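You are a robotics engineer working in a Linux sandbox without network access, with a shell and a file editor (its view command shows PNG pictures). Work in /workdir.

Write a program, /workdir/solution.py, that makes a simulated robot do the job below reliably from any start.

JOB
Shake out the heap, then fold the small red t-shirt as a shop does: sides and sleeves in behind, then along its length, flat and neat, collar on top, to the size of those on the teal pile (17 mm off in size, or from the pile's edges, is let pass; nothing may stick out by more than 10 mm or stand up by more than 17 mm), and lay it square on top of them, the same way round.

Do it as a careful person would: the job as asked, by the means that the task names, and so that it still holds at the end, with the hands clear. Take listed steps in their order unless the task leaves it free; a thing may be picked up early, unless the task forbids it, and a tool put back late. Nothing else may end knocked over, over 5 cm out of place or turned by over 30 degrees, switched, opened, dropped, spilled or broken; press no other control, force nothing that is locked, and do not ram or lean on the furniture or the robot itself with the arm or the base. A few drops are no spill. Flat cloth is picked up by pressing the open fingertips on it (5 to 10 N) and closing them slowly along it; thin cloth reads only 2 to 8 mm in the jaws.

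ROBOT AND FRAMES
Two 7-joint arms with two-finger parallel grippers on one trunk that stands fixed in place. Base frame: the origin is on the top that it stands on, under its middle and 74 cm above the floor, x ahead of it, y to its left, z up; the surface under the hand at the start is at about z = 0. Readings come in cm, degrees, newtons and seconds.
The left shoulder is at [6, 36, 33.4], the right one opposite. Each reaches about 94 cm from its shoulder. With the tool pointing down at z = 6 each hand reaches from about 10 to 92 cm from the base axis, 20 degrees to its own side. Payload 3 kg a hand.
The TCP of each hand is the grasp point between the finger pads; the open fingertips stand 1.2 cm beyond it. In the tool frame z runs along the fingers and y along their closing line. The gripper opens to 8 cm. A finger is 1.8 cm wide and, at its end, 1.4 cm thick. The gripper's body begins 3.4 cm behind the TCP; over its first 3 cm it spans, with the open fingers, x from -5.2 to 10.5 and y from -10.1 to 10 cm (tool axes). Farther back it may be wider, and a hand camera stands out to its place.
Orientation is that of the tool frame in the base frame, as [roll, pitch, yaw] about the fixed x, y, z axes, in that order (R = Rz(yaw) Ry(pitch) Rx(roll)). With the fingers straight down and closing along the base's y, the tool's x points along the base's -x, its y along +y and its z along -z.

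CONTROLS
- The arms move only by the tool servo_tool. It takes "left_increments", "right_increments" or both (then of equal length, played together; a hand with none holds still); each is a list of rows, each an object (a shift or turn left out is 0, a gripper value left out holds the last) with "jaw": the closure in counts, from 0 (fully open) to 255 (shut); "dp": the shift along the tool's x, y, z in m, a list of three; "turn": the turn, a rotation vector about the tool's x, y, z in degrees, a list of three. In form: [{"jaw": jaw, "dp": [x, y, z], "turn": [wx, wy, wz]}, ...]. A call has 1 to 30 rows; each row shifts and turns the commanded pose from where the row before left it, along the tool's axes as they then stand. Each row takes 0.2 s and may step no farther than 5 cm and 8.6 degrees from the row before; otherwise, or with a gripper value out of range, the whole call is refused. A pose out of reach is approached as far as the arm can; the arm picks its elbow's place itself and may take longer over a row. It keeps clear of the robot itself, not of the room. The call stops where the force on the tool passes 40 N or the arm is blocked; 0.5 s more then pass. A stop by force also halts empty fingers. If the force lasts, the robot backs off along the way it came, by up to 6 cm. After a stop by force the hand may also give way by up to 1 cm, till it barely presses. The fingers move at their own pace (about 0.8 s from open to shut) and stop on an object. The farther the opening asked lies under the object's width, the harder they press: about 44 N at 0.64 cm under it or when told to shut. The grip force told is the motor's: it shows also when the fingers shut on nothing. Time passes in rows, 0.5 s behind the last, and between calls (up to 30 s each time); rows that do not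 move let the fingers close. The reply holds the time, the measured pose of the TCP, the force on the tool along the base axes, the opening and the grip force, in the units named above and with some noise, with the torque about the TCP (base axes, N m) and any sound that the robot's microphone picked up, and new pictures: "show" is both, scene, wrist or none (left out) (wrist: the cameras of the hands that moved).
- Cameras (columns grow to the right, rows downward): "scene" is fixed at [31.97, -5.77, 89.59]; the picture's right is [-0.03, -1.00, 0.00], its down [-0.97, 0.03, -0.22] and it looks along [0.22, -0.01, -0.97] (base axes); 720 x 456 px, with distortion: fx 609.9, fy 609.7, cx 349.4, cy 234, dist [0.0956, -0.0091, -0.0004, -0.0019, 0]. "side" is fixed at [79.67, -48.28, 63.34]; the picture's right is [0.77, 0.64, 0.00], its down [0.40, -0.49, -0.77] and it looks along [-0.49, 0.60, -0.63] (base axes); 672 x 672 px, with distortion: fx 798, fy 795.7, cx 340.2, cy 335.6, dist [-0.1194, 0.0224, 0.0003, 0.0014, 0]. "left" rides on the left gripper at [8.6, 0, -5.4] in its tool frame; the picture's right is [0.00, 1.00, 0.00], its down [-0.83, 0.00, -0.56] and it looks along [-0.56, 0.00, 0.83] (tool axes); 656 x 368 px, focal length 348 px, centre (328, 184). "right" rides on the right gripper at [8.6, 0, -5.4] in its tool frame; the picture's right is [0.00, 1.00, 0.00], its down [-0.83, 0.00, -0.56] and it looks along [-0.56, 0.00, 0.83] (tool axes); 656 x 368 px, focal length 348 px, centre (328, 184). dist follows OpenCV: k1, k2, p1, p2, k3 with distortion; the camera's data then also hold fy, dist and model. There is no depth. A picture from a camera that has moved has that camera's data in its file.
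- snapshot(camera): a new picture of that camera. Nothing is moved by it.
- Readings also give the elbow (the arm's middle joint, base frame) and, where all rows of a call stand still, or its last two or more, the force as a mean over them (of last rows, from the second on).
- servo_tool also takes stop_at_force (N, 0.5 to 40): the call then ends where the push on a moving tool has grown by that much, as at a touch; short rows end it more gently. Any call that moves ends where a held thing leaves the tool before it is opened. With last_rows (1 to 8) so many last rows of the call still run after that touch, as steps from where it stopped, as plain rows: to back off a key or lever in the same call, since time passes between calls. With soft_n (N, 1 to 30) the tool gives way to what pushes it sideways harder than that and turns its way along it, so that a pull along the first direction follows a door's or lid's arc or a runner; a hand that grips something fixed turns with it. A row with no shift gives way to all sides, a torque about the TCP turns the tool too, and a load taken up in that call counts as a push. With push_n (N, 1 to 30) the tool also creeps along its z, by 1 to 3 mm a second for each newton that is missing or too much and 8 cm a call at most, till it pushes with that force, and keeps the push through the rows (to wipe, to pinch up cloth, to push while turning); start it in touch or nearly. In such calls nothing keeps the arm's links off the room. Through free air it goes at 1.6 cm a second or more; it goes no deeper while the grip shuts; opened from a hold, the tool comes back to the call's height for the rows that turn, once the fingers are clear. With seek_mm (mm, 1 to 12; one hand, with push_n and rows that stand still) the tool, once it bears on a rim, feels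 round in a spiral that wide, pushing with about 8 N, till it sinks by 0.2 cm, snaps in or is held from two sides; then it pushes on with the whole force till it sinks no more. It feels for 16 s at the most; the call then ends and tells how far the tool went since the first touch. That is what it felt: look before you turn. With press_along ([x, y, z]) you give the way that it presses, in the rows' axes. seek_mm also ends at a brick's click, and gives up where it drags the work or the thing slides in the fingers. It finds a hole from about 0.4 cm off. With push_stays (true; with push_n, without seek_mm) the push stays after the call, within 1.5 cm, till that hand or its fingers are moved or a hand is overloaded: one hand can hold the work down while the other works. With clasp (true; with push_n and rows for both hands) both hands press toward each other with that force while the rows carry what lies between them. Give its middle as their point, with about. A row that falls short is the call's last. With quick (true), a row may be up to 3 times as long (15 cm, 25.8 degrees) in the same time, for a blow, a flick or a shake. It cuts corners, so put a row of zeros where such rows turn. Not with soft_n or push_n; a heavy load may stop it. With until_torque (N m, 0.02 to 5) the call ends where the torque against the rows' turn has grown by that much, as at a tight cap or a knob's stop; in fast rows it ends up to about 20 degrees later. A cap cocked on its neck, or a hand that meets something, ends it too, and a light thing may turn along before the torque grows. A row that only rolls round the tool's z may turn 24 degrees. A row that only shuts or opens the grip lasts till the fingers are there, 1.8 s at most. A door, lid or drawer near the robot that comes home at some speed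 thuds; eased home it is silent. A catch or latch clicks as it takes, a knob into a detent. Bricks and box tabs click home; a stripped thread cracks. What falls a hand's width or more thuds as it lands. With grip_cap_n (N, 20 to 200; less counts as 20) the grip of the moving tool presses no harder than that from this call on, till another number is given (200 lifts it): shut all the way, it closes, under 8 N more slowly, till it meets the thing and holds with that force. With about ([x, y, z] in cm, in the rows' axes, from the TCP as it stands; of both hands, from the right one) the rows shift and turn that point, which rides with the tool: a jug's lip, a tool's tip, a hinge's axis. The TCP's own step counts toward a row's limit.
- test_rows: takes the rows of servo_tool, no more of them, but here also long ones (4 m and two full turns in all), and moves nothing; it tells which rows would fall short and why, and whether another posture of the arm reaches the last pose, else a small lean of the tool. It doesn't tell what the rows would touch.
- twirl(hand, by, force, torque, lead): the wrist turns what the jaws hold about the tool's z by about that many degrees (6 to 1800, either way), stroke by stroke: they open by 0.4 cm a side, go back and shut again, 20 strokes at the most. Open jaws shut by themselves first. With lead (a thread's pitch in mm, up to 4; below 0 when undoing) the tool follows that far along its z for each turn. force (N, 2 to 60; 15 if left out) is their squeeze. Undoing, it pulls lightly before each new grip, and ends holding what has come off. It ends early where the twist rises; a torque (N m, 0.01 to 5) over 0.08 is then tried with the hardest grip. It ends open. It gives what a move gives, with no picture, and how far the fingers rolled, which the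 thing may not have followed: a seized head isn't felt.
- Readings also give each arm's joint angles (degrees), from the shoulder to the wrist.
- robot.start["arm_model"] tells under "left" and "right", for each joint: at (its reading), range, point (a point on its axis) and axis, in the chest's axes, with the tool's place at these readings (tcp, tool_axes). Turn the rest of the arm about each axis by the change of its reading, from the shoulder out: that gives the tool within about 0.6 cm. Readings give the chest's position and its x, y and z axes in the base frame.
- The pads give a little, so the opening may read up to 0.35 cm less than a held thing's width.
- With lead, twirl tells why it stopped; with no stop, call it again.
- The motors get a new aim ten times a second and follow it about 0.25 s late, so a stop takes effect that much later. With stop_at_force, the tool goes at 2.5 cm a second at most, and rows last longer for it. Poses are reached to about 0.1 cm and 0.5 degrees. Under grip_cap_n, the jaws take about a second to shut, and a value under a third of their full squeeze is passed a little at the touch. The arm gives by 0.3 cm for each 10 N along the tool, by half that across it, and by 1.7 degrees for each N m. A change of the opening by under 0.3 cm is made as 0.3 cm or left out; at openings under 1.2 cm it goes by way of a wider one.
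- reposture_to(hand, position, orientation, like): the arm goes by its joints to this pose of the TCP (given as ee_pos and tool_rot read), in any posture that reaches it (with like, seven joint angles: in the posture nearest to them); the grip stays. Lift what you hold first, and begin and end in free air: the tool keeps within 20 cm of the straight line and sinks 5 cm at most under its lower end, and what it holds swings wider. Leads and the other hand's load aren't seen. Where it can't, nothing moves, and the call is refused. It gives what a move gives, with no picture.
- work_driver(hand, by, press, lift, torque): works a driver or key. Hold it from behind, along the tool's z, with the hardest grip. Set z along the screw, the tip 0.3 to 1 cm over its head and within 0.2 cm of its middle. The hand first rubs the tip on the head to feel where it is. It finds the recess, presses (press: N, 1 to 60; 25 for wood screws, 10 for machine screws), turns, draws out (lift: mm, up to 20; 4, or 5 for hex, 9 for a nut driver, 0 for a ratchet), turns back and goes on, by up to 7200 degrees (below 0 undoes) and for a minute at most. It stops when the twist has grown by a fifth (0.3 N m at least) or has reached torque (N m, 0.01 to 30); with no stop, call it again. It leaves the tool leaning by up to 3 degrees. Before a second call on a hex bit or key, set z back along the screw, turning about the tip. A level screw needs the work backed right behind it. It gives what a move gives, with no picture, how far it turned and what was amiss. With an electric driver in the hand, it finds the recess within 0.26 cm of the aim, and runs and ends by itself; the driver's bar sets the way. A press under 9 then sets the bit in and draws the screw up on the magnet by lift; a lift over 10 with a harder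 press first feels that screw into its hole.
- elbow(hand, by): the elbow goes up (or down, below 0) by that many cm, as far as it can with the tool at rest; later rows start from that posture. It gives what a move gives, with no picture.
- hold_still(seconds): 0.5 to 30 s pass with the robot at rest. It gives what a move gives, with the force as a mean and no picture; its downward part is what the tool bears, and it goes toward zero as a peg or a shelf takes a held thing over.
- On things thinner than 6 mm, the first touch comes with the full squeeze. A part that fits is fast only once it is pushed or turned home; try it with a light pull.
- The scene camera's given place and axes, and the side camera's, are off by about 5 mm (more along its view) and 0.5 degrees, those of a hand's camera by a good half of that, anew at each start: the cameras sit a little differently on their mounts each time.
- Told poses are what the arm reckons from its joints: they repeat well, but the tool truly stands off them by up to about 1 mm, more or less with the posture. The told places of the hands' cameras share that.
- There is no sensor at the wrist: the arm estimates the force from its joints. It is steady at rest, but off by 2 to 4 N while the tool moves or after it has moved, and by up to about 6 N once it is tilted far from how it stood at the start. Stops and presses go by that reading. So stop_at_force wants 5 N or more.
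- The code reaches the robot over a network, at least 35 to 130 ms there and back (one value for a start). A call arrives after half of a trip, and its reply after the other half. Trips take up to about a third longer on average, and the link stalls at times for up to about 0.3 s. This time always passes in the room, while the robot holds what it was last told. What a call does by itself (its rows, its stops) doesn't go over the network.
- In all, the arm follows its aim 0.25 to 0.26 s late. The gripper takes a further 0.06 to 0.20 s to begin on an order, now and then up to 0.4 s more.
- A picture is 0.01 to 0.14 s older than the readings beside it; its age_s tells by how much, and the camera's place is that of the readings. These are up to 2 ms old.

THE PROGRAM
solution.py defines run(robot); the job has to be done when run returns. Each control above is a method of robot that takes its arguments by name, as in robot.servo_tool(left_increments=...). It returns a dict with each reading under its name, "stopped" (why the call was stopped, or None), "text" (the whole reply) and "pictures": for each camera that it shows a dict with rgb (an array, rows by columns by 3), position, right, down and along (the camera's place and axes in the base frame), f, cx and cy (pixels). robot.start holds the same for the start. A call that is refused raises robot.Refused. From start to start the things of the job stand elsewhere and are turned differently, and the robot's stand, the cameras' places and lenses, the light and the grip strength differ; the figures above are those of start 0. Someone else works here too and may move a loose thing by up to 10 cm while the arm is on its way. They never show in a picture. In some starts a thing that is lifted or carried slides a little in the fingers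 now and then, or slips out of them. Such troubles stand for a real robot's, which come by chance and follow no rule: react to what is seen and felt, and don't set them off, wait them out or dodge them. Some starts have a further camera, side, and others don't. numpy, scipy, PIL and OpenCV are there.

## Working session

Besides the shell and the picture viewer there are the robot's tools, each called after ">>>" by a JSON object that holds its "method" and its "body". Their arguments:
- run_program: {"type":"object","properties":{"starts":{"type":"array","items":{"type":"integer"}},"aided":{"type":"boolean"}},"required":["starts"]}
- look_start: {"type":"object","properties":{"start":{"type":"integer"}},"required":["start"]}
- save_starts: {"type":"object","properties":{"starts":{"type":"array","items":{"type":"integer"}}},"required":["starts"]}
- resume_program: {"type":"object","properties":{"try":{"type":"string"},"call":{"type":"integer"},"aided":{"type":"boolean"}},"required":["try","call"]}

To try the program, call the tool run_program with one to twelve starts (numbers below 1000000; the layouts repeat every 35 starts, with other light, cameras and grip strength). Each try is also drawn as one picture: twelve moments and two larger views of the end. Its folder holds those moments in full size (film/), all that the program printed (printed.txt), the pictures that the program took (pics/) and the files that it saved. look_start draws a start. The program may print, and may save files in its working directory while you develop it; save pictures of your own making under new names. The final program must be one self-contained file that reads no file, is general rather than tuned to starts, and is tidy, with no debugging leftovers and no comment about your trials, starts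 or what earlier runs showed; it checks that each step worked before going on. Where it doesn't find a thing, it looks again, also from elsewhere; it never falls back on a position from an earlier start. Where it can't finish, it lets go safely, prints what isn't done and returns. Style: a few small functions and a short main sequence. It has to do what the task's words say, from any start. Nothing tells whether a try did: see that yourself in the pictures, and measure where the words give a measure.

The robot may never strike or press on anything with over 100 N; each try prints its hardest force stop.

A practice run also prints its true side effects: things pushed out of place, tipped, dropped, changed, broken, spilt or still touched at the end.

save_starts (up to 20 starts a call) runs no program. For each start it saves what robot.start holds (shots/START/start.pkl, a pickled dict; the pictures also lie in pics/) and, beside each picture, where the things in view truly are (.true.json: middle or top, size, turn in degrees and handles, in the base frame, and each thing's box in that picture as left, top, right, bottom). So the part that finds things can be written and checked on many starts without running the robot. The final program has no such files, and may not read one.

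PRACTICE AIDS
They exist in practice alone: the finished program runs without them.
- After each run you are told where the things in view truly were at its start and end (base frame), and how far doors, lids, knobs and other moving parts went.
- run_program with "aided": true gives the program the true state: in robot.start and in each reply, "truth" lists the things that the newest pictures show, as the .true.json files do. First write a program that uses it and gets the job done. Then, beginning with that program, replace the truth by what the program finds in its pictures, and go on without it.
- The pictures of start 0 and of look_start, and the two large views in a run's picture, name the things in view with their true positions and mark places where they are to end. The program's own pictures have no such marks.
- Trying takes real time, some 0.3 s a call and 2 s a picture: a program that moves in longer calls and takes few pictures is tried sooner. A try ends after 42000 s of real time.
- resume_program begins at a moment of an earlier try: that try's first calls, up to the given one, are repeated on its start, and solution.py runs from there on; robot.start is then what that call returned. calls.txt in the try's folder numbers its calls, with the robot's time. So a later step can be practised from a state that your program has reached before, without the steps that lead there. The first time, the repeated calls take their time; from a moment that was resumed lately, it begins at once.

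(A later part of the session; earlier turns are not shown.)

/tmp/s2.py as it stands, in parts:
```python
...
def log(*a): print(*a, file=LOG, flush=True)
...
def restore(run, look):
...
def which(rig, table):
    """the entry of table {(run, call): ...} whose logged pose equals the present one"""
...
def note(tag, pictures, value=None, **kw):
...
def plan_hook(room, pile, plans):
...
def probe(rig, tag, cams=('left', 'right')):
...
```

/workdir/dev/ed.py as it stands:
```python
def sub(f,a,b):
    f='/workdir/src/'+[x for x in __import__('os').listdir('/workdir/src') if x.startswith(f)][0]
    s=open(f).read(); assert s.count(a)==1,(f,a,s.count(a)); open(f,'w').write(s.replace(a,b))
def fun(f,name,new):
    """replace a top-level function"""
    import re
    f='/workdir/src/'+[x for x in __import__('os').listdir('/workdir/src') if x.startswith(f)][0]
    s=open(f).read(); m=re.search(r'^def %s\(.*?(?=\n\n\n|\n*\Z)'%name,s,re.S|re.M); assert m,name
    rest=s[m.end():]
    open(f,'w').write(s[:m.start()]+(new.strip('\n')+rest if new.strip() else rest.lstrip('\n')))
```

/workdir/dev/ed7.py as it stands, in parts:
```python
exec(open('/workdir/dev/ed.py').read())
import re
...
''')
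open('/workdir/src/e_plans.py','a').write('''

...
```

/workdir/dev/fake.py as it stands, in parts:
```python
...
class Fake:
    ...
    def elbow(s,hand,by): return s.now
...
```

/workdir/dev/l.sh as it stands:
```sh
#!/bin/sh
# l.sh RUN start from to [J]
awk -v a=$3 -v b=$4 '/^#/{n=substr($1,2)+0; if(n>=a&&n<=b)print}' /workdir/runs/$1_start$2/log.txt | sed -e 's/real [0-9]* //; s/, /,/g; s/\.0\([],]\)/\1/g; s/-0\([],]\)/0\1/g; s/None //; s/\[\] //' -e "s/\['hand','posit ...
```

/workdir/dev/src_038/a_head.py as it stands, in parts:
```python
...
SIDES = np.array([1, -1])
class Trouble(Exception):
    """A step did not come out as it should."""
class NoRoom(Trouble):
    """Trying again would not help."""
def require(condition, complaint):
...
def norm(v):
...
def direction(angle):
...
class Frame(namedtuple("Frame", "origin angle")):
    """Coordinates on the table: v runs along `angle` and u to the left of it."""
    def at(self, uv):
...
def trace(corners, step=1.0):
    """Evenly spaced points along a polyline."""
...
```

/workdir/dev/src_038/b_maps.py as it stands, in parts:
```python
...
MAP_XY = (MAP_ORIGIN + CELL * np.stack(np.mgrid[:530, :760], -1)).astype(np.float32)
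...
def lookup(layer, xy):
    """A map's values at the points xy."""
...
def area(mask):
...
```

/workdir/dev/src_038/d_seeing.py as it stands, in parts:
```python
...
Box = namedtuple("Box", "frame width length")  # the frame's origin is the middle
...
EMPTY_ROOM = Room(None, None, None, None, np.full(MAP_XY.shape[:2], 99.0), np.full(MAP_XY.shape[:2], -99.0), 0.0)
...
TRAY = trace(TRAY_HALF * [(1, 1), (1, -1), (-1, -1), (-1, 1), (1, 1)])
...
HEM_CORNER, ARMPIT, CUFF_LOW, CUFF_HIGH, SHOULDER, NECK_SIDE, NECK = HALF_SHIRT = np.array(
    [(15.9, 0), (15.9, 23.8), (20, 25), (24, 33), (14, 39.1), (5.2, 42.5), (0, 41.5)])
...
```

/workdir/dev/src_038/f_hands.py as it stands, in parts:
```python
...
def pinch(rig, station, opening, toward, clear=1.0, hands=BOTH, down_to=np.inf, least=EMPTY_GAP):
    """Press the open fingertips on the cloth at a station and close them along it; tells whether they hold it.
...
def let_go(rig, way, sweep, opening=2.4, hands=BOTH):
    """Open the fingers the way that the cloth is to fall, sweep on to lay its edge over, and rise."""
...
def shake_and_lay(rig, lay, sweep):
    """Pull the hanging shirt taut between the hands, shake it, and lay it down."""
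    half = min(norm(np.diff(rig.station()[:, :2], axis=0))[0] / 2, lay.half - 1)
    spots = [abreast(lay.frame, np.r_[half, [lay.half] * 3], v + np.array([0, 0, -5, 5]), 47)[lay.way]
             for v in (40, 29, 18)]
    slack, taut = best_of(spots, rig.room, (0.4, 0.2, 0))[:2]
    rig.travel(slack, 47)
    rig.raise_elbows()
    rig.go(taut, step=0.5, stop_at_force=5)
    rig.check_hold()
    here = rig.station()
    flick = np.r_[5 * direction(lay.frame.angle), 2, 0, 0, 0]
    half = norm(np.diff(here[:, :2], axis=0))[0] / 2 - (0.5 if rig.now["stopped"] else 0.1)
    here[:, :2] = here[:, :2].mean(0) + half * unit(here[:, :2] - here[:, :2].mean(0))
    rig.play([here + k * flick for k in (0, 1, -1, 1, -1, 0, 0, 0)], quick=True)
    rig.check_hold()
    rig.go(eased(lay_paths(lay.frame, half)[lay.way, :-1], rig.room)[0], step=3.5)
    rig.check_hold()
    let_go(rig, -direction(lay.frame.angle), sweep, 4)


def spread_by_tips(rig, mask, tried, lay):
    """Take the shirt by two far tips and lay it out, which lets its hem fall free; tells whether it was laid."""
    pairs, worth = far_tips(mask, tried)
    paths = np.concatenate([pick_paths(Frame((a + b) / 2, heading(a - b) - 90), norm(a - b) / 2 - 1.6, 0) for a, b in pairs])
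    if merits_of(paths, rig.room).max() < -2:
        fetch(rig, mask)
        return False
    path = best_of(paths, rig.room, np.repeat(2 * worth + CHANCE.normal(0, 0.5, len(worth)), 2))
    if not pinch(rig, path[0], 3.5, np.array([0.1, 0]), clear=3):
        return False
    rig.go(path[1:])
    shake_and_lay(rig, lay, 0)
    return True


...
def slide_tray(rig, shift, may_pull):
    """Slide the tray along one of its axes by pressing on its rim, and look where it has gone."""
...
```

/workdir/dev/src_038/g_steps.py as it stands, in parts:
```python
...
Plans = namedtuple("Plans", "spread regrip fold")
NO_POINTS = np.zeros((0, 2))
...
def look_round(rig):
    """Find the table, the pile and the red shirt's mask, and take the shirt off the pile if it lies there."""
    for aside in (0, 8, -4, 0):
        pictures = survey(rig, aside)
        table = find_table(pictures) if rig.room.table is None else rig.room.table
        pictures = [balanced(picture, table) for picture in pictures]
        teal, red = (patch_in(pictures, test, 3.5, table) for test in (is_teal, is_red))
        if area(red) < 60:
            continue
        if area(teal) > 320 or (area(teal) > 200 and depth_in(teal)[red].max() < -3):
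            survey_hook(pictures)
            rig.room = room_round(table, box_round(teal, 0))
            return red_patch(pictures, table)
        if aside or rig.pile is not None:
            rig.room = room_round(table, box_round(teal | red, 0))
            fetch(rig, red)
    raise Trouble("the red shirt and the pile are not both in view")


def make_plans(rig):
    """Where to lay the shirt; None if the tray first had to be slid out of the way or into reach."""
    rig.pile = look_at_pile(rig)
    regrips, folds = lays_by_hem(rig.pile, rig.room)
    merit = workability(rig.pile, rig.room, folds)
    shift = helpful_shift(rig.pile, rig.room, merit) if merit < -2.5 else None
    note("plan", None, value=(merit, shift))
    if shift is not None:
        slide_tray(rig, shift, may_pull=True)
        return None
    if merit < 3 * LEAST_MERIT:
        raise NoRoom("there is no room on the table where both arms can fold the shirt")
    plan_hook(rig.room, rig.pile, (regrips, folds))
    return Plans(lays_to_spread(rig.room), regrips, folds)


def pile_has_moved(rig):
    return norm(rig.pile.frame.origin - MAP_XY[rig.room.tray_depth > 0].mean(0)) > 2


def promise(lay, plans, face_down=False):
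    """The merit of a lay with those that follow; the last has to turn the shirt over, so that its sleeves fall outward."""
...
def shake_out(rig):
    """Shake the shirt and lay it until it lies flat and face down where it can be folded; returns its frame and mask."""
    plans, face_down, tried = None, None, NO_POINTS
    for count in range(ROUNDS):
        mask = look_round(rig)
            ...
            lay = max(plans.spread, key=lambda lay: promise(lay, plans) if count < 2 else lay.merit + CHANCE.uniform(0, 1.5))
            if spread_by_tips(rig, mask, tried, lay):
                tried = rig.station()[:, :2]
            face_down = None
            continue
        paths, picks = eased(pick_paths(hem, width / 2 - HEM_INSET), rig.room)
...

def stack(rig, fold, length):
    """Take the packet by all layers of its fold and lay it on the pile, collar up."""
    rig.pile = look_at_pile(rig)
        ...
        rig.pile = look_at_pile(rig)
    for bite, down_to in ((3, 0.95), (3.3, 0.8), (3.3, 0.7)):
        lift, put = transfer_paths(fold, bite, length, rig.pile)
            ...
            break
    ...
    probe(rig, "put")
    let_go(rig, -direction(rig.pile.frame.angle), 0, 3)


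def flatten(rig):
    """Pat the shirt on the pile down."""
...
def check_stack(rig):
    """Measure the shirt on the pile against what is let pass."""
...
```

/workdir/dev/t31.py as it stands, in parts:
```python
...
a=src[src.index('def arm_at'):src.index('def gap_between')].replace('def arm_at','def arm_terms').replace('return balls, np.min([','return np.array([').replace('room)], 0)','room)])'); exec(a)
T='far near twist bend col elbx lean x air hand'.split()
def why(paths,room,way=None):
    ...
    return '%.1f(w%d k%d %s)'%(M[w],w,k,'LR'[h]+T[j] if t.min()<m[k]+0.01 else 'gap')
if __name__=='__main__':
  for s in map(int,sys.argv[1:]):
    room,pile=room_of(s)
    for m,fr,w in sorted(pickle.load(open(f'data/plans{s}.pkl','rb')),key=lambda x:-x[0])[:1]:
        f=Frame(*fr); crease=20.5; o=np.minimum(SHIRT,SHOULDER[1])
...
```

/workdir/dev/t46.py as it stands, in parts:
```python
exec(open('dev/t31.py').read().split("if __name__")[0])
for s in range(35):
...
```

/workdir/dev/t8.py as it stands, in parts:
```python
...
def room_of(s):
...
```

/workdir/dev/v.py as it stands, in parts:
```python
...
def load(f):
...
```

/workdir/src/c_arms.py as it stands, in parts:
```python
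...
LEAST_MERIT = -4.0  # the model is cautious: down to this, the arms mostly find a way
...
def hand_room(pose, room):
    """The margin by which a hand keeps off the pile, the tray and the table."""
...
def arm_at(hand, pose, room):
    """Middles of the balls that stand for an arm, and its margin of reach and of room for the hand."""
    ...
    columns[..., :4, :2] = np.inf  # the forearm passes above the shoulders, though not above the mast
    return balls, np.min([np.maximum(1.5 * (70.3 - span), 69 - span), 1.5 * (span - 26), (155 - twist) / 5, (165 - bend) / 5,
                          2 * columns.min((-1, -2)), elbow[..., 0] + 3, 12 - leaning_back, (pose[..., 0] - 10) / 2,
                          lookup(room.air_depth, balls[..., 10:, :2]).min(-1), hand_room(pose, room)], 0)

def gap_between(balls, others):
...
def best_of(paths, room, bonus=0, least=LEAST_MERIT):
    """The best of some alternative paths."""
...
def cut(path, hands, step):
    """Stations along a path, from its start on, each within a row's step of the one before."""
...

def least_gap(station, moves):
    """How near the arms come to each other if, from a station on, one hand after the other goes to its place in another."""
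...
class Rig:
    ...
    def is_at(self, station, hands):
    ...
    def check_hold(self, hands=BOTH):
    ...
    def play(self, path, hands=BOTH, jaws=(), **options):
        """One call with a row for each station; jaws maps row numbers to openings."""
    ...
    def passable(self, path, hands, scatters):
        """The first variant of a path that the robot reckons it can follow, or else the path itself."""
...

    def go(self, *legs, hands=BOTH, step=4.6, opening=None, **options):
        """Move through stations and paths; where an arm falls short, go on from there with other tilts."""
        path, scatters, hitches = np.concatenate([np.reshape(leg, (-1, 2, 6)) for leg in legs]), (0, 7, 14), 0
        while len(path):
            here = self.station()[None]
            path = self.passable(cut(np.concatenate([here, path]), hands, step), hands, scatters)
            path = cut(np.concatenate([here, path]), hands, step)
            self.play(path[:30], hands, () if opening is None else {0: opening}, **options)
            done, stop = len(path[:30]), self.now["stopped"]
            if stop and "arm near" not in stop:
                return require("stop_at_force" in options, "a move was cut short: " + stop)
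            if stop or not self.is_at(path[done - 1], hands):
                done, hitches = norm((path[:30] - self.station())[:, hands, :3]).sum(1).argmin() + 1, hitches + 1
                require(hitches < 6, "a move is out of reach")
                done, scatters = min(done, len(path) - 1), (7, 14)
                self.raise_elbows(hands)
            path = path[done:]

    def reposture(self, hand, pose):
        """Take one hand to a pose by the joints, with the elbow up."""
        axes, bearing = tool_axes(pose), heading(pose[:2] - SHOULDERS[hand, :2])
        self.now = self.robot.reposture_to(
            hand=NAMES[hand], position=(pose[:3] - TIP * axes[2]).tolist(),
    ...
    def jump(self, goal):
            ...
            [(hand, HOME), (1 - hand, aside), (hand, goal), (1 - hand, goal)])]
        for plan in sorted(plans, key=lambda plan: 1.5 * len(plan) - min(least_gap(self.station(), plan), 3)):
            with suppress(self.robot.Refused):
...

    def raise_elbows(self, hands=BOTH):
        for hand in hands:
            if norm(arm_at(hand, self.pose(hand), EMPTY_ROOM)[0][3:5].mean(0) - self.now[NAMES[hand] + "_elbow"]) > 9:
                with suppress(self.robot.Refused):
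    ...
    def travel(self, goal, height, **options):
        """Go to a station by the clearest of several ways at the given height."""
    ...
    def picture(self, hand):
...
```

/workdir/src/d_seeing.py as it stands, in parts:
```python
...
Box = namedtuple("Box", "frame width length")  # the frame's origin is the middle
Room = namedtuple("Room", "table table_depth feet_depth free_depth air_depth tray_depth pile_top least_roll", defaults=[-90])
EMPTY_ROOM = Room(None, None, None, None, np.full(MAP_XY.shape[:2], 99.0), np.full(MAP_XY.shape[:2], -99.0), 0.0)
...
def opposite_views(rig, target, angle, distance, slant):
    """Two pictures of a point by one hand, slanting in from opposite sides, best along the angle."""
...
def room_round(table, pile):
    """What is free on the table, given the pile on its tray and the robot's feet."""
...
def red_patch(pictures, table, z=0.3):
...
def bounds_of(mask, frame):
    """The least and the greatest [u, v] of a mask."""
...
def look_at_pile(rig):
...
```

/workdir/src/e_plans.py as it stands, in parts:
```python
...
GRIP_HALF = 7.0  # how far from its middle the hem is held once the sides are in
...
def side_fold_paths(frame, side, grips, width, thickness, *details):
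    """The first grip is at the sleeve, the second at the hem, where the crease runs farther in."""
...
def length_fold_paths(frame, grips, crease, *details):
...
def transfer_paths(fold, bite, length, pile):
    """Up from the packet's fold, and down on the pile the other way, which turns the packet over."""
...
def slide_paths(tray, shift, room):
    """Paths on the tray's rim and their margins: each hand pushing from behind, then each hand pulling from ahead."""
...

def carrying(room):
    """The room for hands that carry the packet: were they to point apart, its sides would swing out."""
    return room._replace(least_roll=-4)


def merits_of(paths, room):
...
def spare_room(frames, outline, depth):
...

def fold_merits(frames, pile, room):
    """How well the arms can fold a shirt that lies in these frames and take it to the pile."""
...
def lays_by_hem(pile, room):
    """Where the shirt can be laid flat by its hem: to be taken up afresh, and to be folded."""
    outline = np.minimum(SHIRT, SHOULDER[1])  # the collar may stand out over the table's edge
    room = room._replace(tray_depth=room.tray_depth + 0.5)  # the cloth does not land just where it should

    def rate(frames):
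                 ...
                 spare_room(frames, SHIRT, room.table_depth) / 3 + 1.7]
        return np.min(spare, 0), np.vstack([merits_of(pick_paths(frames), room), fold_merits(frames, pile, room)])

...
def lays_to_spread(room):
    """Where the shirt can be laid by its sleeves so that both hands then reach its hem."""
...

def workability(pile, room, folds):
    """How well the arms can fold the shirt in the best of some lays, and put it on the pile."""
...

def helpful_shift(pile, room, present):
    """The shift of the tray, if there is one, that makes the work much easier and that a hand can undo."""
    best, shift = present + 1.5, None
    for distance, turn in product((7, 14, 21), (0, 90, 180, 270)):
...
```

```bash
cd /workdir; cat > dev/ed8.py <<'F'
exec(open('/workdir/dev/ed.py').read())
fun('c','least_gap','''
def crowding(station, moves):
    """How much the arms crowd each other if, from a station on, one hand after the other goes to its place in another."""
    gaps = []
    for hand, goal in moves:
        path = np.linspace(station, np.where(np.arange(2)[:, None] == hand, goal, station), 11)[1:]
        gaps.append(gap_between(*(arm_at(side, path[:, side], EMPTY_ROOM)[0] for side in BOTH)))
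        station = path[-1]
    return np.maximum(4 - np.array(gaps), 0).sum()
''')
sub('c','1.5 * len(plan) - min(least_gap(self.station(), plan), 3)','2 * len(plan) + crowding(self.station(), plan)')
s=open('/workdir/src/c_arms.py').read()
a=s.index('    def go('); b=s.index('    def reposture(')
s=s[:a]+'''    def go(self, *legs, hands=BOTH, step=4.6, opening=None, **options):
        """Move through stations and paths; where an arm is held up, go on with other tilts and the elbows raised."""
        path, scatters = np.concatenate([np.reshape(leg, (-1, 2, 6)) for leg in legs]), (0, 7, 14)
        hitches, rows, sag = 0, 30, 12
        while len(path):
            self.raise_elbows(hands, sag)
            here = self.station()[None]
            path = self.passable(cut(np.concatenate([here, path]), hands, step), hands, scatters)
            path = cut(np.concatenate([here, path]), hands, step)
            self.play(path[:rows], hands, () if opening is None else {0: opening}, **options)
            done, stop = len(path[:rows]), self.now["stopped"]
            if stop and "blocked" not in stop:
                return require("stop_at_force" in options, "a move was cut short: " + stop)
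            if stop or not self.is_at(path[done - 1], hands):
                done, hitches = norm((path[:rows] - self.station())[:, hands, :3]).sum(1).argmin() + 1, hitches + 1
                require(hitches < 6, "a move is out of reach")
                done, scatters = min(done, len(path) - 1), (7, 14)
            if stop and "arm near" not in stop:  # an elbow has swung out against the room
                rows, sag, scatters = 2, 0, (0, 7, 14)
            path = path[done:]

'''+s[b:]
s=s.replace('''    def raise_elbows(self, hands=BOTH):
        for hand in hands:''','''    def raise_elbows(self, hands, sag):
        """Swing the elbows back up that stand farther than the sag from their highest place."""
        for hand in hands:''').replace('"_elbow"]) > 9:','"_elbow"]) > sag:')
open('/workdir/src/c_arms.py','w').write(s)
sub('f','    rig.raise_elbows()\n','    rig.raise_elbows(BOTH, 9)\n')
sub('f','def spread_by_tips(rig, mask, tried, lay):','def spread_by_tips(rig, mask, tried, inset, lay):')
sub('f','norm(a - b) / 2 - 1.6, 0)','norm(a - b) / 2 - inset, 0)')
sub('g','''            return red_patch(pictures, table)
''','''            if area(red) < 500:  # a heap is tall, and seems larger than it is unless it is seen from behind as well
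                with suppress(Trouble):
                    pictures += opposite_views(rig, np.r_[MAP_XY[red].mean(0), 0], 0, 48, 20)
            return red_patch(pictures, table)
''')
sub('g','plans, face_down, tried = None, None, NO_POINTS','plans, face_down, tried, misses = None, None, NO_POINTS, 0')
sub('g','''            if spread_by_tips(rig, mask, tried, lay):
                tried = rig.station()[:, :2]
            face_down = None
''','''            face_down, misses = None, misses + 1
            if spread_by_tips(rig, mask, tried, 0.4 + 1.2 * misses, lay):
                tried, misses = rig.station()[:, :2], 0
''')
sub('g','''    for bite, down_to in ((3, 0.95)''','''    room, rig.room = rig.room, carrying(rig.room)
    for bite, down_to in ((3, 0.95)''')
sub('g','''    let_go(rig, -direction(rig.pile.frame.angle), 0, 3)
''','''    let_go(rig, -direction(rig.pile.frame.angle), 0, 3)
    rig.room = room
''')
F
python dev/ed8.py; cat > dev/e40.py <<'F'
def experiment(rig):
    global RIG
    RIG = rig
    table = {('038_start298', 146): 6, ('038_start296', 149): 6, ('038_start290', 182): 8, ('038_start284', 275): 13, ('038_start299', 445): 0}
    run_, call = which(rig, table)
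    import glob
    look = [int(l.split()[1]) for l in open(f'/workdir/runs/{run_}/log.txt') if l.startswith('LOOK') and f'length call {call} ' in l][0]
    rig.room, rig.pile, frame, mask = restore(run_, look)
    start, top = bounds_of(mask, frame)[:, 1]
    length = pickle.load(open(f'/workdir/runs/{run_}/look{look:02d}.pkl', 'rb'))['value'][-1]
    rig.picture(0); rig.picture(1)
    stack(rig, Frame(frame.at((0, start)), frame.angle), length); flatten(rig); check_stack(rig); print('ok')
F
sh dev/build.sh dev/e40.py
```

```text
(no output)
```

>>> {"method": "resume_program", "body": {"try": "038_start298", "call": 146, "aided": true}}

```text
start 298: the program ran to its end; ended at 348 s after 128 calls; force stops 0; side effects: child tee is still touched; pressed on crusher ram with the arm or base; picture: runs/040_start298/film.png
truly, at the start (base frame, cm): small red t-shirt middle [55.4, -9.1, 3.1], its own corners (two of the hem, then the upper outer ends) [[57.1, -6.1, 0.8], [54.7, -7.3, 0.1], [45.4, -6.3, 0.1], [64.0, -14.9, 0.2]], the middle of its top edge [53.2, -13.2, 0.2], 21% lying open; folded teal t-shirt middle [34.6, 17.3, 3.6], turned 142.0 degrees; folded teal t-shirt middle [34.3, 16.0, 1.5], turned 139.0 degrees; t-shirt tray middle [34.7, 16.6, 0.5], turned 141.0 degrees
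truly, at the end (base frame, cm): small red t-shirt middle [29.5, 9.9, 12.1], its own corners (two of the hem, then the upper outer ends) [[35.3, 7.0, 5.9], [23.5, 13.0, 4.9], [29.5, 7.3, 6.0], [28.1, 11.7, 4.8]], the middle of its top edge [26.1, 6.5, 1.1], 14% lying open; folded teal t-shirt middle [34.6, 17.3, 3.6], turned 142.0 degrees; folded teal t-shirt middle [34.3, 16.0, 1.5], turned 139.0 degrees; t-shirt tray middle [34.7, 16.6, 0.5], turned 141.0 degrees
TROUBLE 128 a move is out of reach
```

>>> {"method": "resume_program", "body": {"try": "038_start290", "call": 182, "aided": true}}

```text
start 290: the program ran to its end; ended at 384 s after 7 calls; force stops 0; side effects: tee tray was pushed out of place; picture: runs/041_start290/film.png
truly, at the start (base frame, cm): small red t-shirt middle [59.2, -4.3, 3.1], its own corners (two of the hem, then the upper outer ends) [[60.4, -1.2, 0.8], [58.2, -2.7, 0.1], [48.9, -3.1, 0.1], [68.5, -8.9, 0.2]], the middle of its top edge [57.6, -8.8, 0.2], 22% lying open; folded teal t-shirt middle [26.2, 22.0, 3.6], turned 124.0 degrees; folded teal t-shirt middle [25.5, 21.4, 1.5], turned 122.0 degrees; t-shirt tray middle [26.1, 21.4, 0.5], turned 123.0 degrees
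truly, at the end (base frame, cm): small red t-shirt middle [64.8, -17.2, 1.4], its own corners (two of the hem, then the upper outer ends) [[76.0, -18.3, 0.6], [73.8, -15.3, 0.3], [64.0, -18.9, 1.3], [69.3, -14.5, 1.5]], the middle of its top edge [75.6, -17.6, 0.2], 25% lying open; folded teal t-shirt middle [30.3, 16.2, 3.6], turned 124.0 degrees; folded teal t-shirt middle [29.7, 15.6, 1.5], turned 121.0 degrees; t-shirt tray middle [30.2, 15.6, 0.5], turned 123.0 degrees
TROUBLE 7 the arms have no room for the next move
```

```bash
cd /workdir; sh dev/l.sh 040 298 14 128 J | sed 's/g0\.[0-9]* //g; s/stopped in row//; s/(left hand): the arm was//; s/\[.hand.,.by.\] 0//' | awk '{print}' | grep -v "^$" | cut -c1-190 | awk 'NR<=22 || NR%9==0'; grep SHORT runs/040_start298/log.txt | cut -c1-140 | head -5
```

```text
#14 l [55.3,-14.4,1.1,-85.4,1.3,-14] g4.52 r [56.1,-26.4,0.9,94.8,-0.5,9.9] g4.47 ['push_n'] 6 servo J [40,49,5,96,13,25,-54] [1,30,9,133,18,18,-104] E [28,16,48] [29,-34,57]
#15 l [57.4,-14.3,1.1,-85.6,1.4,-14.1] r [58.3,-26.3,0.9,94.7,-0.5,9.8] 10 servo J [39,51,5,92,13,27,-54] [2,32,8,129,17,20,-102] E [29,17,47] [30,-34,56]
#16 l [57.4,-14.1,1.7,-85.5,1.2,-14] r [58.3,-26.3,1.7,94.7,-0.7,9.8] 1 servo J [39,50,5,93,13,27,-54] [2,30,8,129,17,21,-102] E [28,17,47] [29,-34,57]
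#20 l [68.7,-13.5,27.7,-85.2,2.4,-31.6] r [69.6,-25.2,27.8,94.7,-0.3,-0.1] 16 servo J [20,40,20,77,17,46,-62] [13,19,-4,99,1,62,-86] E [30,25,53] [24,-32,61]
#22 l [23.3,9.9,29.8,-38.1,25,15.7] r [32.4,2.8,29.8,141.6,-7.7,6]  28  blocked (upper ar 28 servo J [34,-48,38,160,-3,62,25] [35,-12,17,135,16,58,-99] E [-12,42,60] [5,-34,66]
#23 l [23.3,9.9,29.8,-38,25,15.8] r [32.4,2.8,29.8,141.6,-7.7,6]  elbow J [60,-39,13,159,-23,67,42] [35,-12,17,135,16,58,-99] E [-3,47,63] [5,-34,66]
#24 l [23.3,9.9,29.8,-38,25,15.8] r [32.4,2.8,29.8,141.6,-7.8,5.9]  elbow J [59,-39,13,159,-23,67,42] [35,-12,17,135,16,58,-99] E [-3,47,63] [5,-34,66]
#26 l [22.1,10.5,30,-37,26.2,18.2] r [31.5,3.3,30,142.8,-7.9,5.8] 1 servo J [60,-40,15,159,-22,70,44] [35,-13,18,135,16,58,-99] E [-3,47,63] [5,-34,66]
#43 l [24.3,13.4,21.9,-37,5.5,-0.2] r [33.5,6.2,21.9,143.3,-5,3.6]  8  blocked (forearm o 24 servo J [59,-43,-8,174,-14,46,25] [148,-11,-92,134,-7,45,-83] E [-1,50,62] [16,-32,64]
#44 l [24.3,13.4,21.9,-37,5.5,-0.2] r [33.6,6.2,21.9,143.3,-5,3.7]  elbow J [59,-43,-8,174,-14,46,25] [148,-11,-92,134,-7,45,-83] E [-1,50,62] [16,-32,64]
#45 l [24.3,13.4,21.9,-37,5.5,-0.2] r [33.5,6.2,21.9,143.3,-5,3.6]  elbow J [59,-43,-8,174,-14,46,25] [153,-3,-98,134,4,45,-91] E [-1,50,62] [12,-30,65]
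#60 l [24.6,13.6,21.8,-36.8,5.1,-0.4] r [33.6,6.4,21.8,143.3,-5,3.6]  1  blocked (forearm o 2 servo J [59,-43,-8,174,-13,46,24] [154,-5,-98,134,2,45,-89] E [-1,50,62] [13,-30,65]
#61 l [24.6,13.6,21.8,-36.8,5.1,-0.5] r [33.6,6.4,21.8,143.3,-5,3.7]  elbow J [59,-43,-8,174,-13,46,24] [154,-5,-98,134,2,45,-89] E [-1,50,62] [13,-30,65]
#62 l [24.6,13.6,21.8,-36.8,5.1,-0.5] r [33.6,6.4,21.8,143.3,-5,3.7]  elbow J [59,-43,-8,174,-13,46,24] [154,-5,-98,134,2,45,-89] E [-1,50,62] [13,-30,65]
#77 l [25.5,14.4,21.4,-35.2,4.6,0.3] r [33.8,6.5,21.9,143.3,-5,3.5]  2  blocked (forearm o 2 servo J [61,-42,-14,173,-18,47,27] [155,-6,-100,134,0,45,-88] E [0,50,62] [14,-31,65]
#78 l [25.5,14.4,21.4,-35.2,4.6,0.3] r [33.7,6.5,21.9,143.3,-5,3.5]  elbow J [61,-42,-14,173,-18,47,27] [155,-6,-100,134,0,45,-88] E [0,50,62] [14,-31,65]
#79 l [25.5,14.4,21.4,-35.2,4.6,0.3] r [33.7,6.5,21.9,143.3,-5,3.5]  elbow J [61,-42,-14,173,-18,47,27] [155,-6,-100,134,0,45,-88] E [0,50,62] [14,-31,65]
#94 l [25.5,14.4,21.4,-35.1,4.6,0.3] r [33.7,6.4,21.8,143.3,-5,3.6]  1  blocked (forearm o 2 servo J [61,-42,-14,173,-18,47,27] [155,-6,-99,134,0,45,-88] E [0,50,62] [14,-31,65]
#95 l [25.5,14.4,21.4,-35.2,4.6,0.3] r [33.7,6.5,21.8,143.3,-5,3.6]  elbow J [61,-42,-14,173,-18,47,27] [155,-6,-99,134,0,45,-88] E [0,50,62] [14,-31,65]
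#96 l [25.5,14.4,21.4,-35.2,4.6,0.3] r [33.7,6.5,21.8,143.3,-5,3.6]  elbow J [61,-42,-14,173,-18,47,27] [155,-6,-99,134,0,45,-88] E [0,50,62] [14,-31,65]
#111 l [25.6,14.4,21.3,-35.1,4.4,0.1] r [33.9,6.6,21.7,143,-5.1,3.6]  2  blocked (forearm o 2 servo J [61,-42,-15,173,-18,46,27] [156,-8,-101,134,-2,45,-86] E [0,50,62] [14,-31,64]
#112 l [25.6,14.4,21.3,-35.1,4.4,0.1] r [33.8,6.5,21.8,143.3,-5,3.6]  elbow J [61,-42,-15,173,-18,46,27] [156,-7,-100,134,-1,45,-87] E [0,50,62] [14,-31,65]
SHORT 23 elbo l row 1 row 1
SHORT 24 elbo r row 1 row 1
SHORT 29 test r row 15, 16, 17, 18, 19, 20, 21, 22, 23,  row 15: joint 1 at its end (1 is at the shoulder); short by 1.1 cm and 1.0 degrees;
SHORT 30 test l row 12, 13, 14, 15, 16, 17, 18, 19, 20,  row 12: joint 2, 4 at its end (1 is at the shoulder); short by 1.3 cm and 3.0 degre
SHORT 30 test r row 19 row 19: the arm would meet the other arm; short by 0.9 cm and 0.0 degrees; another posture
```

```bash
cd /workdir; cat > dev/ed9.py <<'F'
exec(open('/workdir/dev/ed.py').read())
s=open('/workdir/src/c_arms.py').read()
a=s.index('    def go('); b=s.index('    def reposture(')
s=s[:a]+'''    def go(self, *legs, hands=BOTH, step=4.6, opening=None, **options):
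        """Move through stations and paths; where an arm falls short, go on from there with other tilts."""
        path, scatters, hitches = np.concatenate([np.reshape(leg, (-1, 2, 6)) for leg in legs]), (0, 7, 14), 0
        while len(path):
            self.raise_elbows(hands, 9 if hitches else 12)
            here = self.station()[None]
            path = self.passable(cut(np.concatenate([here, path]), hands, step), hands, scatters)
            path = cut(np.concatenate([here, path]), hands, step)
            self.play(path[:30], hands, () if opening is None else {0: opening}, **options)
            done, stop = len(path[:30]), self.now["stopped"]
            if stop and "blocked" not in stop:
                return require("stop_at_force" in options, "a move was cut short: " + stop)
            if stop and "arm near" not in stop:  # an elbow has swung out against something
                self.raise_elbows(hands, 0)
                hitches += 2
            if stop or not self.is_at(path[done - 1], hands):
                done, hitches = norm((path[:30] - self.station())[:, hands, :3]).sum(1).argmin() + 1, hitches + 1
                require(hitches < 6, "a move is blocked or out of reach")
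                done, scatters = min(done, len(path) - 1), (7, 14)
            path = path[done:]

'''+s[b:]
open('/workdir/src/c_arms.py','w').write(s)
sub('c','1.5 * (span - 26)','1.5 * (span - room.least_span)')
sub('c','''lookup(room.air_depth, balls[..., 10:, :2]).min(-1), hand_room(pose, room)], 0)''','''lookup(room.air_depth, balls[..., 10:, :2]).min(-1), lookup(room.air_depth, elbow[..., :2]) + 7,
                          hand_room(pose, room)], 0)''')
sub('d','pile_top least_roll", defaults=[-90])','pile_top least_roll least_span",\n                  defaults=[-90, 26])')
fun('e','carrying','''
def carrying(room):
    """The room while the packet is carried: hands that point apart let its sides swing out, and tightly bent arms their elbows."""
    return room._replace(least_roll=-4, least_span=31)
''')
fun('e','fold_merits','''
def tray_shifts(pile, room):
    """The shifts of the tray that a hand can make and undo, none first, each with its cost and the pile and room after it."""
    yield np.zeros(2), 0, pile, room
    for distance, turn in product((7, 14, 21), (0, 90, 180, 270)):
        shift = distance * direction(pile.frame.angle + turn)
        there = Frame(pile.frame.origin + shift, pile.frame.angle)
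        reach = min(slide_paths(pile.frame, shift, room)[1].max(), slide_paths(there, -shift, room)[1][:2].max())
        if reach > LEAST_MERIT and spare_room(there, TRAY, np.minimum(room.table_depth + 2, room.feet_depth)) > 0:
            yield (shift, 1 + 0.1 * distance - 0.3 * min(reach, 0), pile._replace(frame=there),
                   room_round(room.table, Box(there, pile.width + 1, pile.length + 1)))


def helpful_shift(pile, room, rate):
    """The shift of the tray, mostly none, after which the pile and the room get the best rating."""
    best, chosen = -np.inf, None
    for shift, cost, *after in tray_shifts(pile, room):
        merit = min(rate(*after), 0) if best < -cost else -np.inf
        if merit - cost > best and (chosen is None or merit > LEAST_MERIT):
            best, chosen = merit - cost, shift
    return chosen


def put_merits(pile, room):
    """How well the hands can lay the packet on the pile, for either way of holding it."""
    return np.max([merits_of(transfer_paths(there.frame, 3, pile.length, there)[1], carrying(other)) - cost
                   for _, cost, there, other in tray_shifts(pile, room)], 0)


def fold_merits(frames, pile, put, room):
    """How well the arms can fold a shirt that lies in these frames and take it to the pile."""
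    crease = NECK_SIDE[1] - pile.length
    lift = transfer_paths(Frame(frames.at((0, crease)), frames.angle), 3, pile.length, pile)[0]
    steps = [length_fold_paths(frames, np.array([(GRIP_HALF, 1.2), (-GRIP_HALF, 1.2)]), crease, 2)]
    for side in SIDES:
        steps.append(side_fold_paths(frames, side, np.array([(22.5, 29.5), (14.5, 1.5)]) * (side, 1), pile.width, 1, 2))
    transfer = np.minimum(merits_of(lift[..., ::3, :, :], carrying(room)).T, np.where(put == put.max(), np.inf, put)).max(-1)
    merits = np.array([transfer] + [merits_of(paths, room).max(0) for paths in steps])
    return 0.8 * merits.min(0) + 0.2 * merits.mean(0)
''')
sub('e','''    room = room._replace(tray_depth=room.tray_depth + 0.5)''','''    put = put_merits(pile, room)
    room = room._replace(tray_depth=room.tray_depth + 0.5)''')
sub('e','fold_merits(frames, pile, room)])','fold_merits(frames, pile, put, room)])')
fun('e','workability','')
s=open('/workdir/src/e_plans.py').read(); s=s[:s.rindex('\n\ndef helpful_shift')]; open('/workdir/src/e_plans.py','w').write(s)
fun('g','make_plans','''
def make_plans(rig):
    """Where to lay the shirt; None if the tray first had to be slid out of the way."""
    found = []

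    def rate(pile, room):
        found.append(lays_by_hem(pile, room))
        return max(lay.merit for lay in found[-1][1]) + 0.5

    rig.pile = look_at_pile(rig)
    shift = helpful_shift(rig.pile, rig.room, rate)
    regrips, folds = found[0]
    note("plan", None, value=(max(lay.merit for lay in folds), shift))
    if shift.any():
        slide_tray(rig, shift, may_pull=True)
        return None
    if max(lay.merit for lay in folds) < 3 * LEAST_MERIT:
        raise NoRoom("there is no room on the table where both arms can fold the shirt")
    plan_hook(rig.room, rig.pile, (regrips, folds))
    return Plans(lays_to_spread(rig.room), regrips, folds)
''')
fun('g','stack','''
def bring_pile_in_reach(rig, fold, length):
    """Look where the pile is now, and slide its tray if the hands cannot lay the packet on it there."""
    def rate(pile, room):
        packet = trace(np.array([(-0.5, 0), (0.5, 0), (0.5, 1), (-0.5, 1), (-0.5, 0)]) * (pile.width, length))
        merit = merits_of(np.concatenate(transfer_paths(fold, 3, length, pile), 1), carrying(room)).max()
        return merit if pile is rig.pile else min(merit, spare_room(fold, packet, -room.tray_depth) - 7)

    rig.pile = look_at_pile(rig)
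    if pile_has_moved(rig):
        rig.room = room_round(rig.room.table, rig.pile)
        rig.pile = look_at_pile(rig)
    for _ in range(2):
        shift = helpful_shift(rig.pile, rig.room, rate)
        note("plan", None, value=(rate(rig.pile, rig.room), shift))
        if not shift.any():
            return
        slide_tray(rig, shift, may_pull=True)


def stack(rig, fold, length):
    """Take the packet by all layers of its fold and lay it on the pile, collar up."""
    room, rig.room = rig.room, carrying(rig.room)
    for bite, down_to in ((3, 0.95), (3.3, 0.8), (3.3, 0.7)):
        lift, put = transfer_paths(fold, bite, length, rig.pile)
        path = best_of(np.concatenate([lift, put], 1), rig.room, least=LEAST_MERIT - 2)
        lift, put = np.split(path, [lift.shape[1]])
        if pinch(rig, lift[0], bite + 1.5, direction(fold.angle), 2.2, BOTH, down_to, 0.32):
            break
    else:
        raise Trouble("the fingers do not get hold of the packet")
    probe(rig, "pinched")
    rig.go(lift[1:], step=2)
    rig.travel(put[0], length + 6, step=2)
    probe(rig, "over")
    rig.check_hold()
    rig.go(put[1:], step=1.6)
    rig.check_hold()
    probe(rig, "put")
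    let_go(rig, -direction(rig.pile.frame.angle), 0, 3)
    rig.room = room
''')
sub('g','''    stack(rig, fold, length)
    flatten''','''    bring_pile_in_reach(rig, fold, length)
    stack(rig, fold, length)
    flatten''')
F
python dev/ed9.py; cat > dev/t49.py <<'F'
exec(open('dev/t31.py').read().split("if __name__")[0].replace("air hand","air elbair hand"))
for s in map(int,sys.argv[1:]):
    try: room,pile=room_of(s)
    except Exception: continue
    t=time.time(); R,F=lays_by_hem(pile,room); l=max(F,key=lambda l:l.merit)
    pickle.dump([(l.merit,tuple(l.frame),l.way) for l in F],open(f'data/plans{s}.pkl','wb'))
    fold=Frame(l.frame.at((0,21.8)),l.frame.angle); length=21.2; o=[]
    def rate(p,r):
        packet = trace(np.array([(-0.5, 0), (0.5, 0), (0.5, 1), (-0.5, 1), (-0.5, 0)]) * (p.width, length))
        P=np.concatenate(transfer_paths(fold, 3, length, p), 1); m=merits_of(P,carrying(r)).max(); sp=spare_room(fold, packet, -r.tray_depth) - 7
        if p is pile or min(m,sp)>-4: o.append('%s%s/%.0f'%('' if p is pile else (p.frame.origin-pile.frame.origin).round().astype(int),why(P,carrying(r)),sp))
        return m if p is pile else min(m,sp)
    sh=helpful_shift(pile,room,rate)
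    print(s,'%.0f %.0f %.0f: %.1f'%(*l.frame.origin,l.frame.angle,l.merit),sh.round().astype(int) if sh.any() else '',*o,flush=True)
F
(python dev/t49.py 0 1 2 3 4 5 6 7 8 9 10 11 12 14 15 > /tmp/a.txt 2>&1 &  python dev/t49.py 16 17 18 20 21 22 23 24 25 26 27 28 29 31 32 34 > /tmp/b.txt 2>&1; wait); cat /tmp/a.txt /tmp/b.txt
```

```text
0 30 -28 61: 0.3  0.9(w0 k0 gap)/-4
1 26 -5 -14: 2.1  1.1(w0 k4 gap)/14
2 22 -0 -30: 0.9  0.7(w0 k0 gap)/13
3 33 24 -79: -0.0  -3.1(w0 k8 Rfar)/26
4 58 -2 -110: -0.7  -0.2(w1 k5 Rcol)/14
5 25 -2 -38: -1.0  -0.4(w0 k0 Rnear)/7
6 23 -2 -34: -0.8  0.3(w0 k0 gap)/7
7 21 -1 -25: 1.2  0.8(w0 k0 gap)/14
8 21 -1 -29: 0.3  0.8(w0 k0 gap)/12
9 20 -0 -28: 0.2  0.5(w0 k0 Rnear)/13
10 50 -34 91: 0.5  -12.3(w1 k4 gap)/-1
11 24 1 -34: 1.4  0.6(w0 k0 gap)/12
12 22 -3 -10: 2.2 [ 2 -7] -4.1(w0 k8 Rfar)/15 [ 2 -7]1.2(w0 k8 Rfar)/7
14 24 -1 -37: -0.3  0.3(w0 k0 gap)/12
15 19 1 -25: 0.9  1.2(w0 k0 gap)/18
16 34 -21 2: -0.7 [  9 -11] -15.6(w1 k0 gap)/17 [ 5 -5]-2.2(w0 k5 Lnear)/9 [  9 -11]1.1(w0 k6 gap)/2
17 27 2 -36: 1.8  1.4(w0 k0 gap)/13
18 34 -23 3: -1.2 [ 6 -4] -9.8(w0 k6 Lnear)/15 [ 6 -4]-0.4(w0 k6 Lnear)/8
20 28 -23 71: -1.7  0.8(w0 k1 Lnear)/-6
21 20 1 -29: 0.8  1.1(w0 k0 Rnear)/9
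22 22 1 -31: 1.4  0.8(w0 k0 gap)/12
23 23 2 -30: 2.3  0.2(w0 k8 Rfar)/11
24 25 -3 -35: 0.4  -0.2(w0 k0 gap)/7
25 20 5 -28: -0.2  1.5/13
26 25 -3 -30: 0.9  0.5(w0 k0 gap)/6
27 30 -25 59: 0.8 [ 2 -7] -7.1(w0 k8 Rhand)/13 [ 2 -7]-1.8(w0 k8 Rfar)/6 [  4 -13]1.0(w0 k1 gap)/-1
28 25 -3 -23: 2.1  1.3(w0 k0 gap)/18
29 22 -3 -10: 2.1 [ 2 -7] -4.4(w0 k8 Rfar)/19 [ 2 -7]1.6/12
31 21 1 -26: 1.7  1.2(w0 k7 Rfar)/24
32 21 0 -23: 2.1  1.5/12
34 30 -25 60: 1.0  0.2(w0 k5 gap)/10
```

```bash
cd /workdir && ls && wc -l src/* && cat dev/build.sh dev/final.sh
```

```text
data
dev
pics
runs
shots
solution.py
src
start0
viz
   79 src/a_head.py
  127 src/b_maps.py
  351 src/c_arms.py
  270 src/d_seeing.py
  186 src/e_plans.py
  159 src/f_hands.py
  291 src/g_steps.py
 1463 total
cd /workdir; cat src/[a-z]_*.py dev/devlog.py dev/hooks.py ${1:-dev/exp.py} > solution.py; cd /tmp && python -c "exec(open('/workdir/solution.py').read())"
rm -rf /workdir/dev/claims; mkdir /workdir/dev/claims
cd /workdir; cat src/[a-z]_*.py | grep -v -E '^\s*(note|probe|[a-z]+_hook)\(' > /tmp/final.py
python - <<'G'
s=open('/tmp/final.py').read()
s=s.replace("    plans = Plans(pile, lays_to_spread(room), *lays_by_hem(pile, room))\n    return plans","    return Plans(pile, lays_to_spread(room), *lays_by_hem(pile, room))")
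open('/workdir/solution.py','w').write(s); exec(s,{})
G
```

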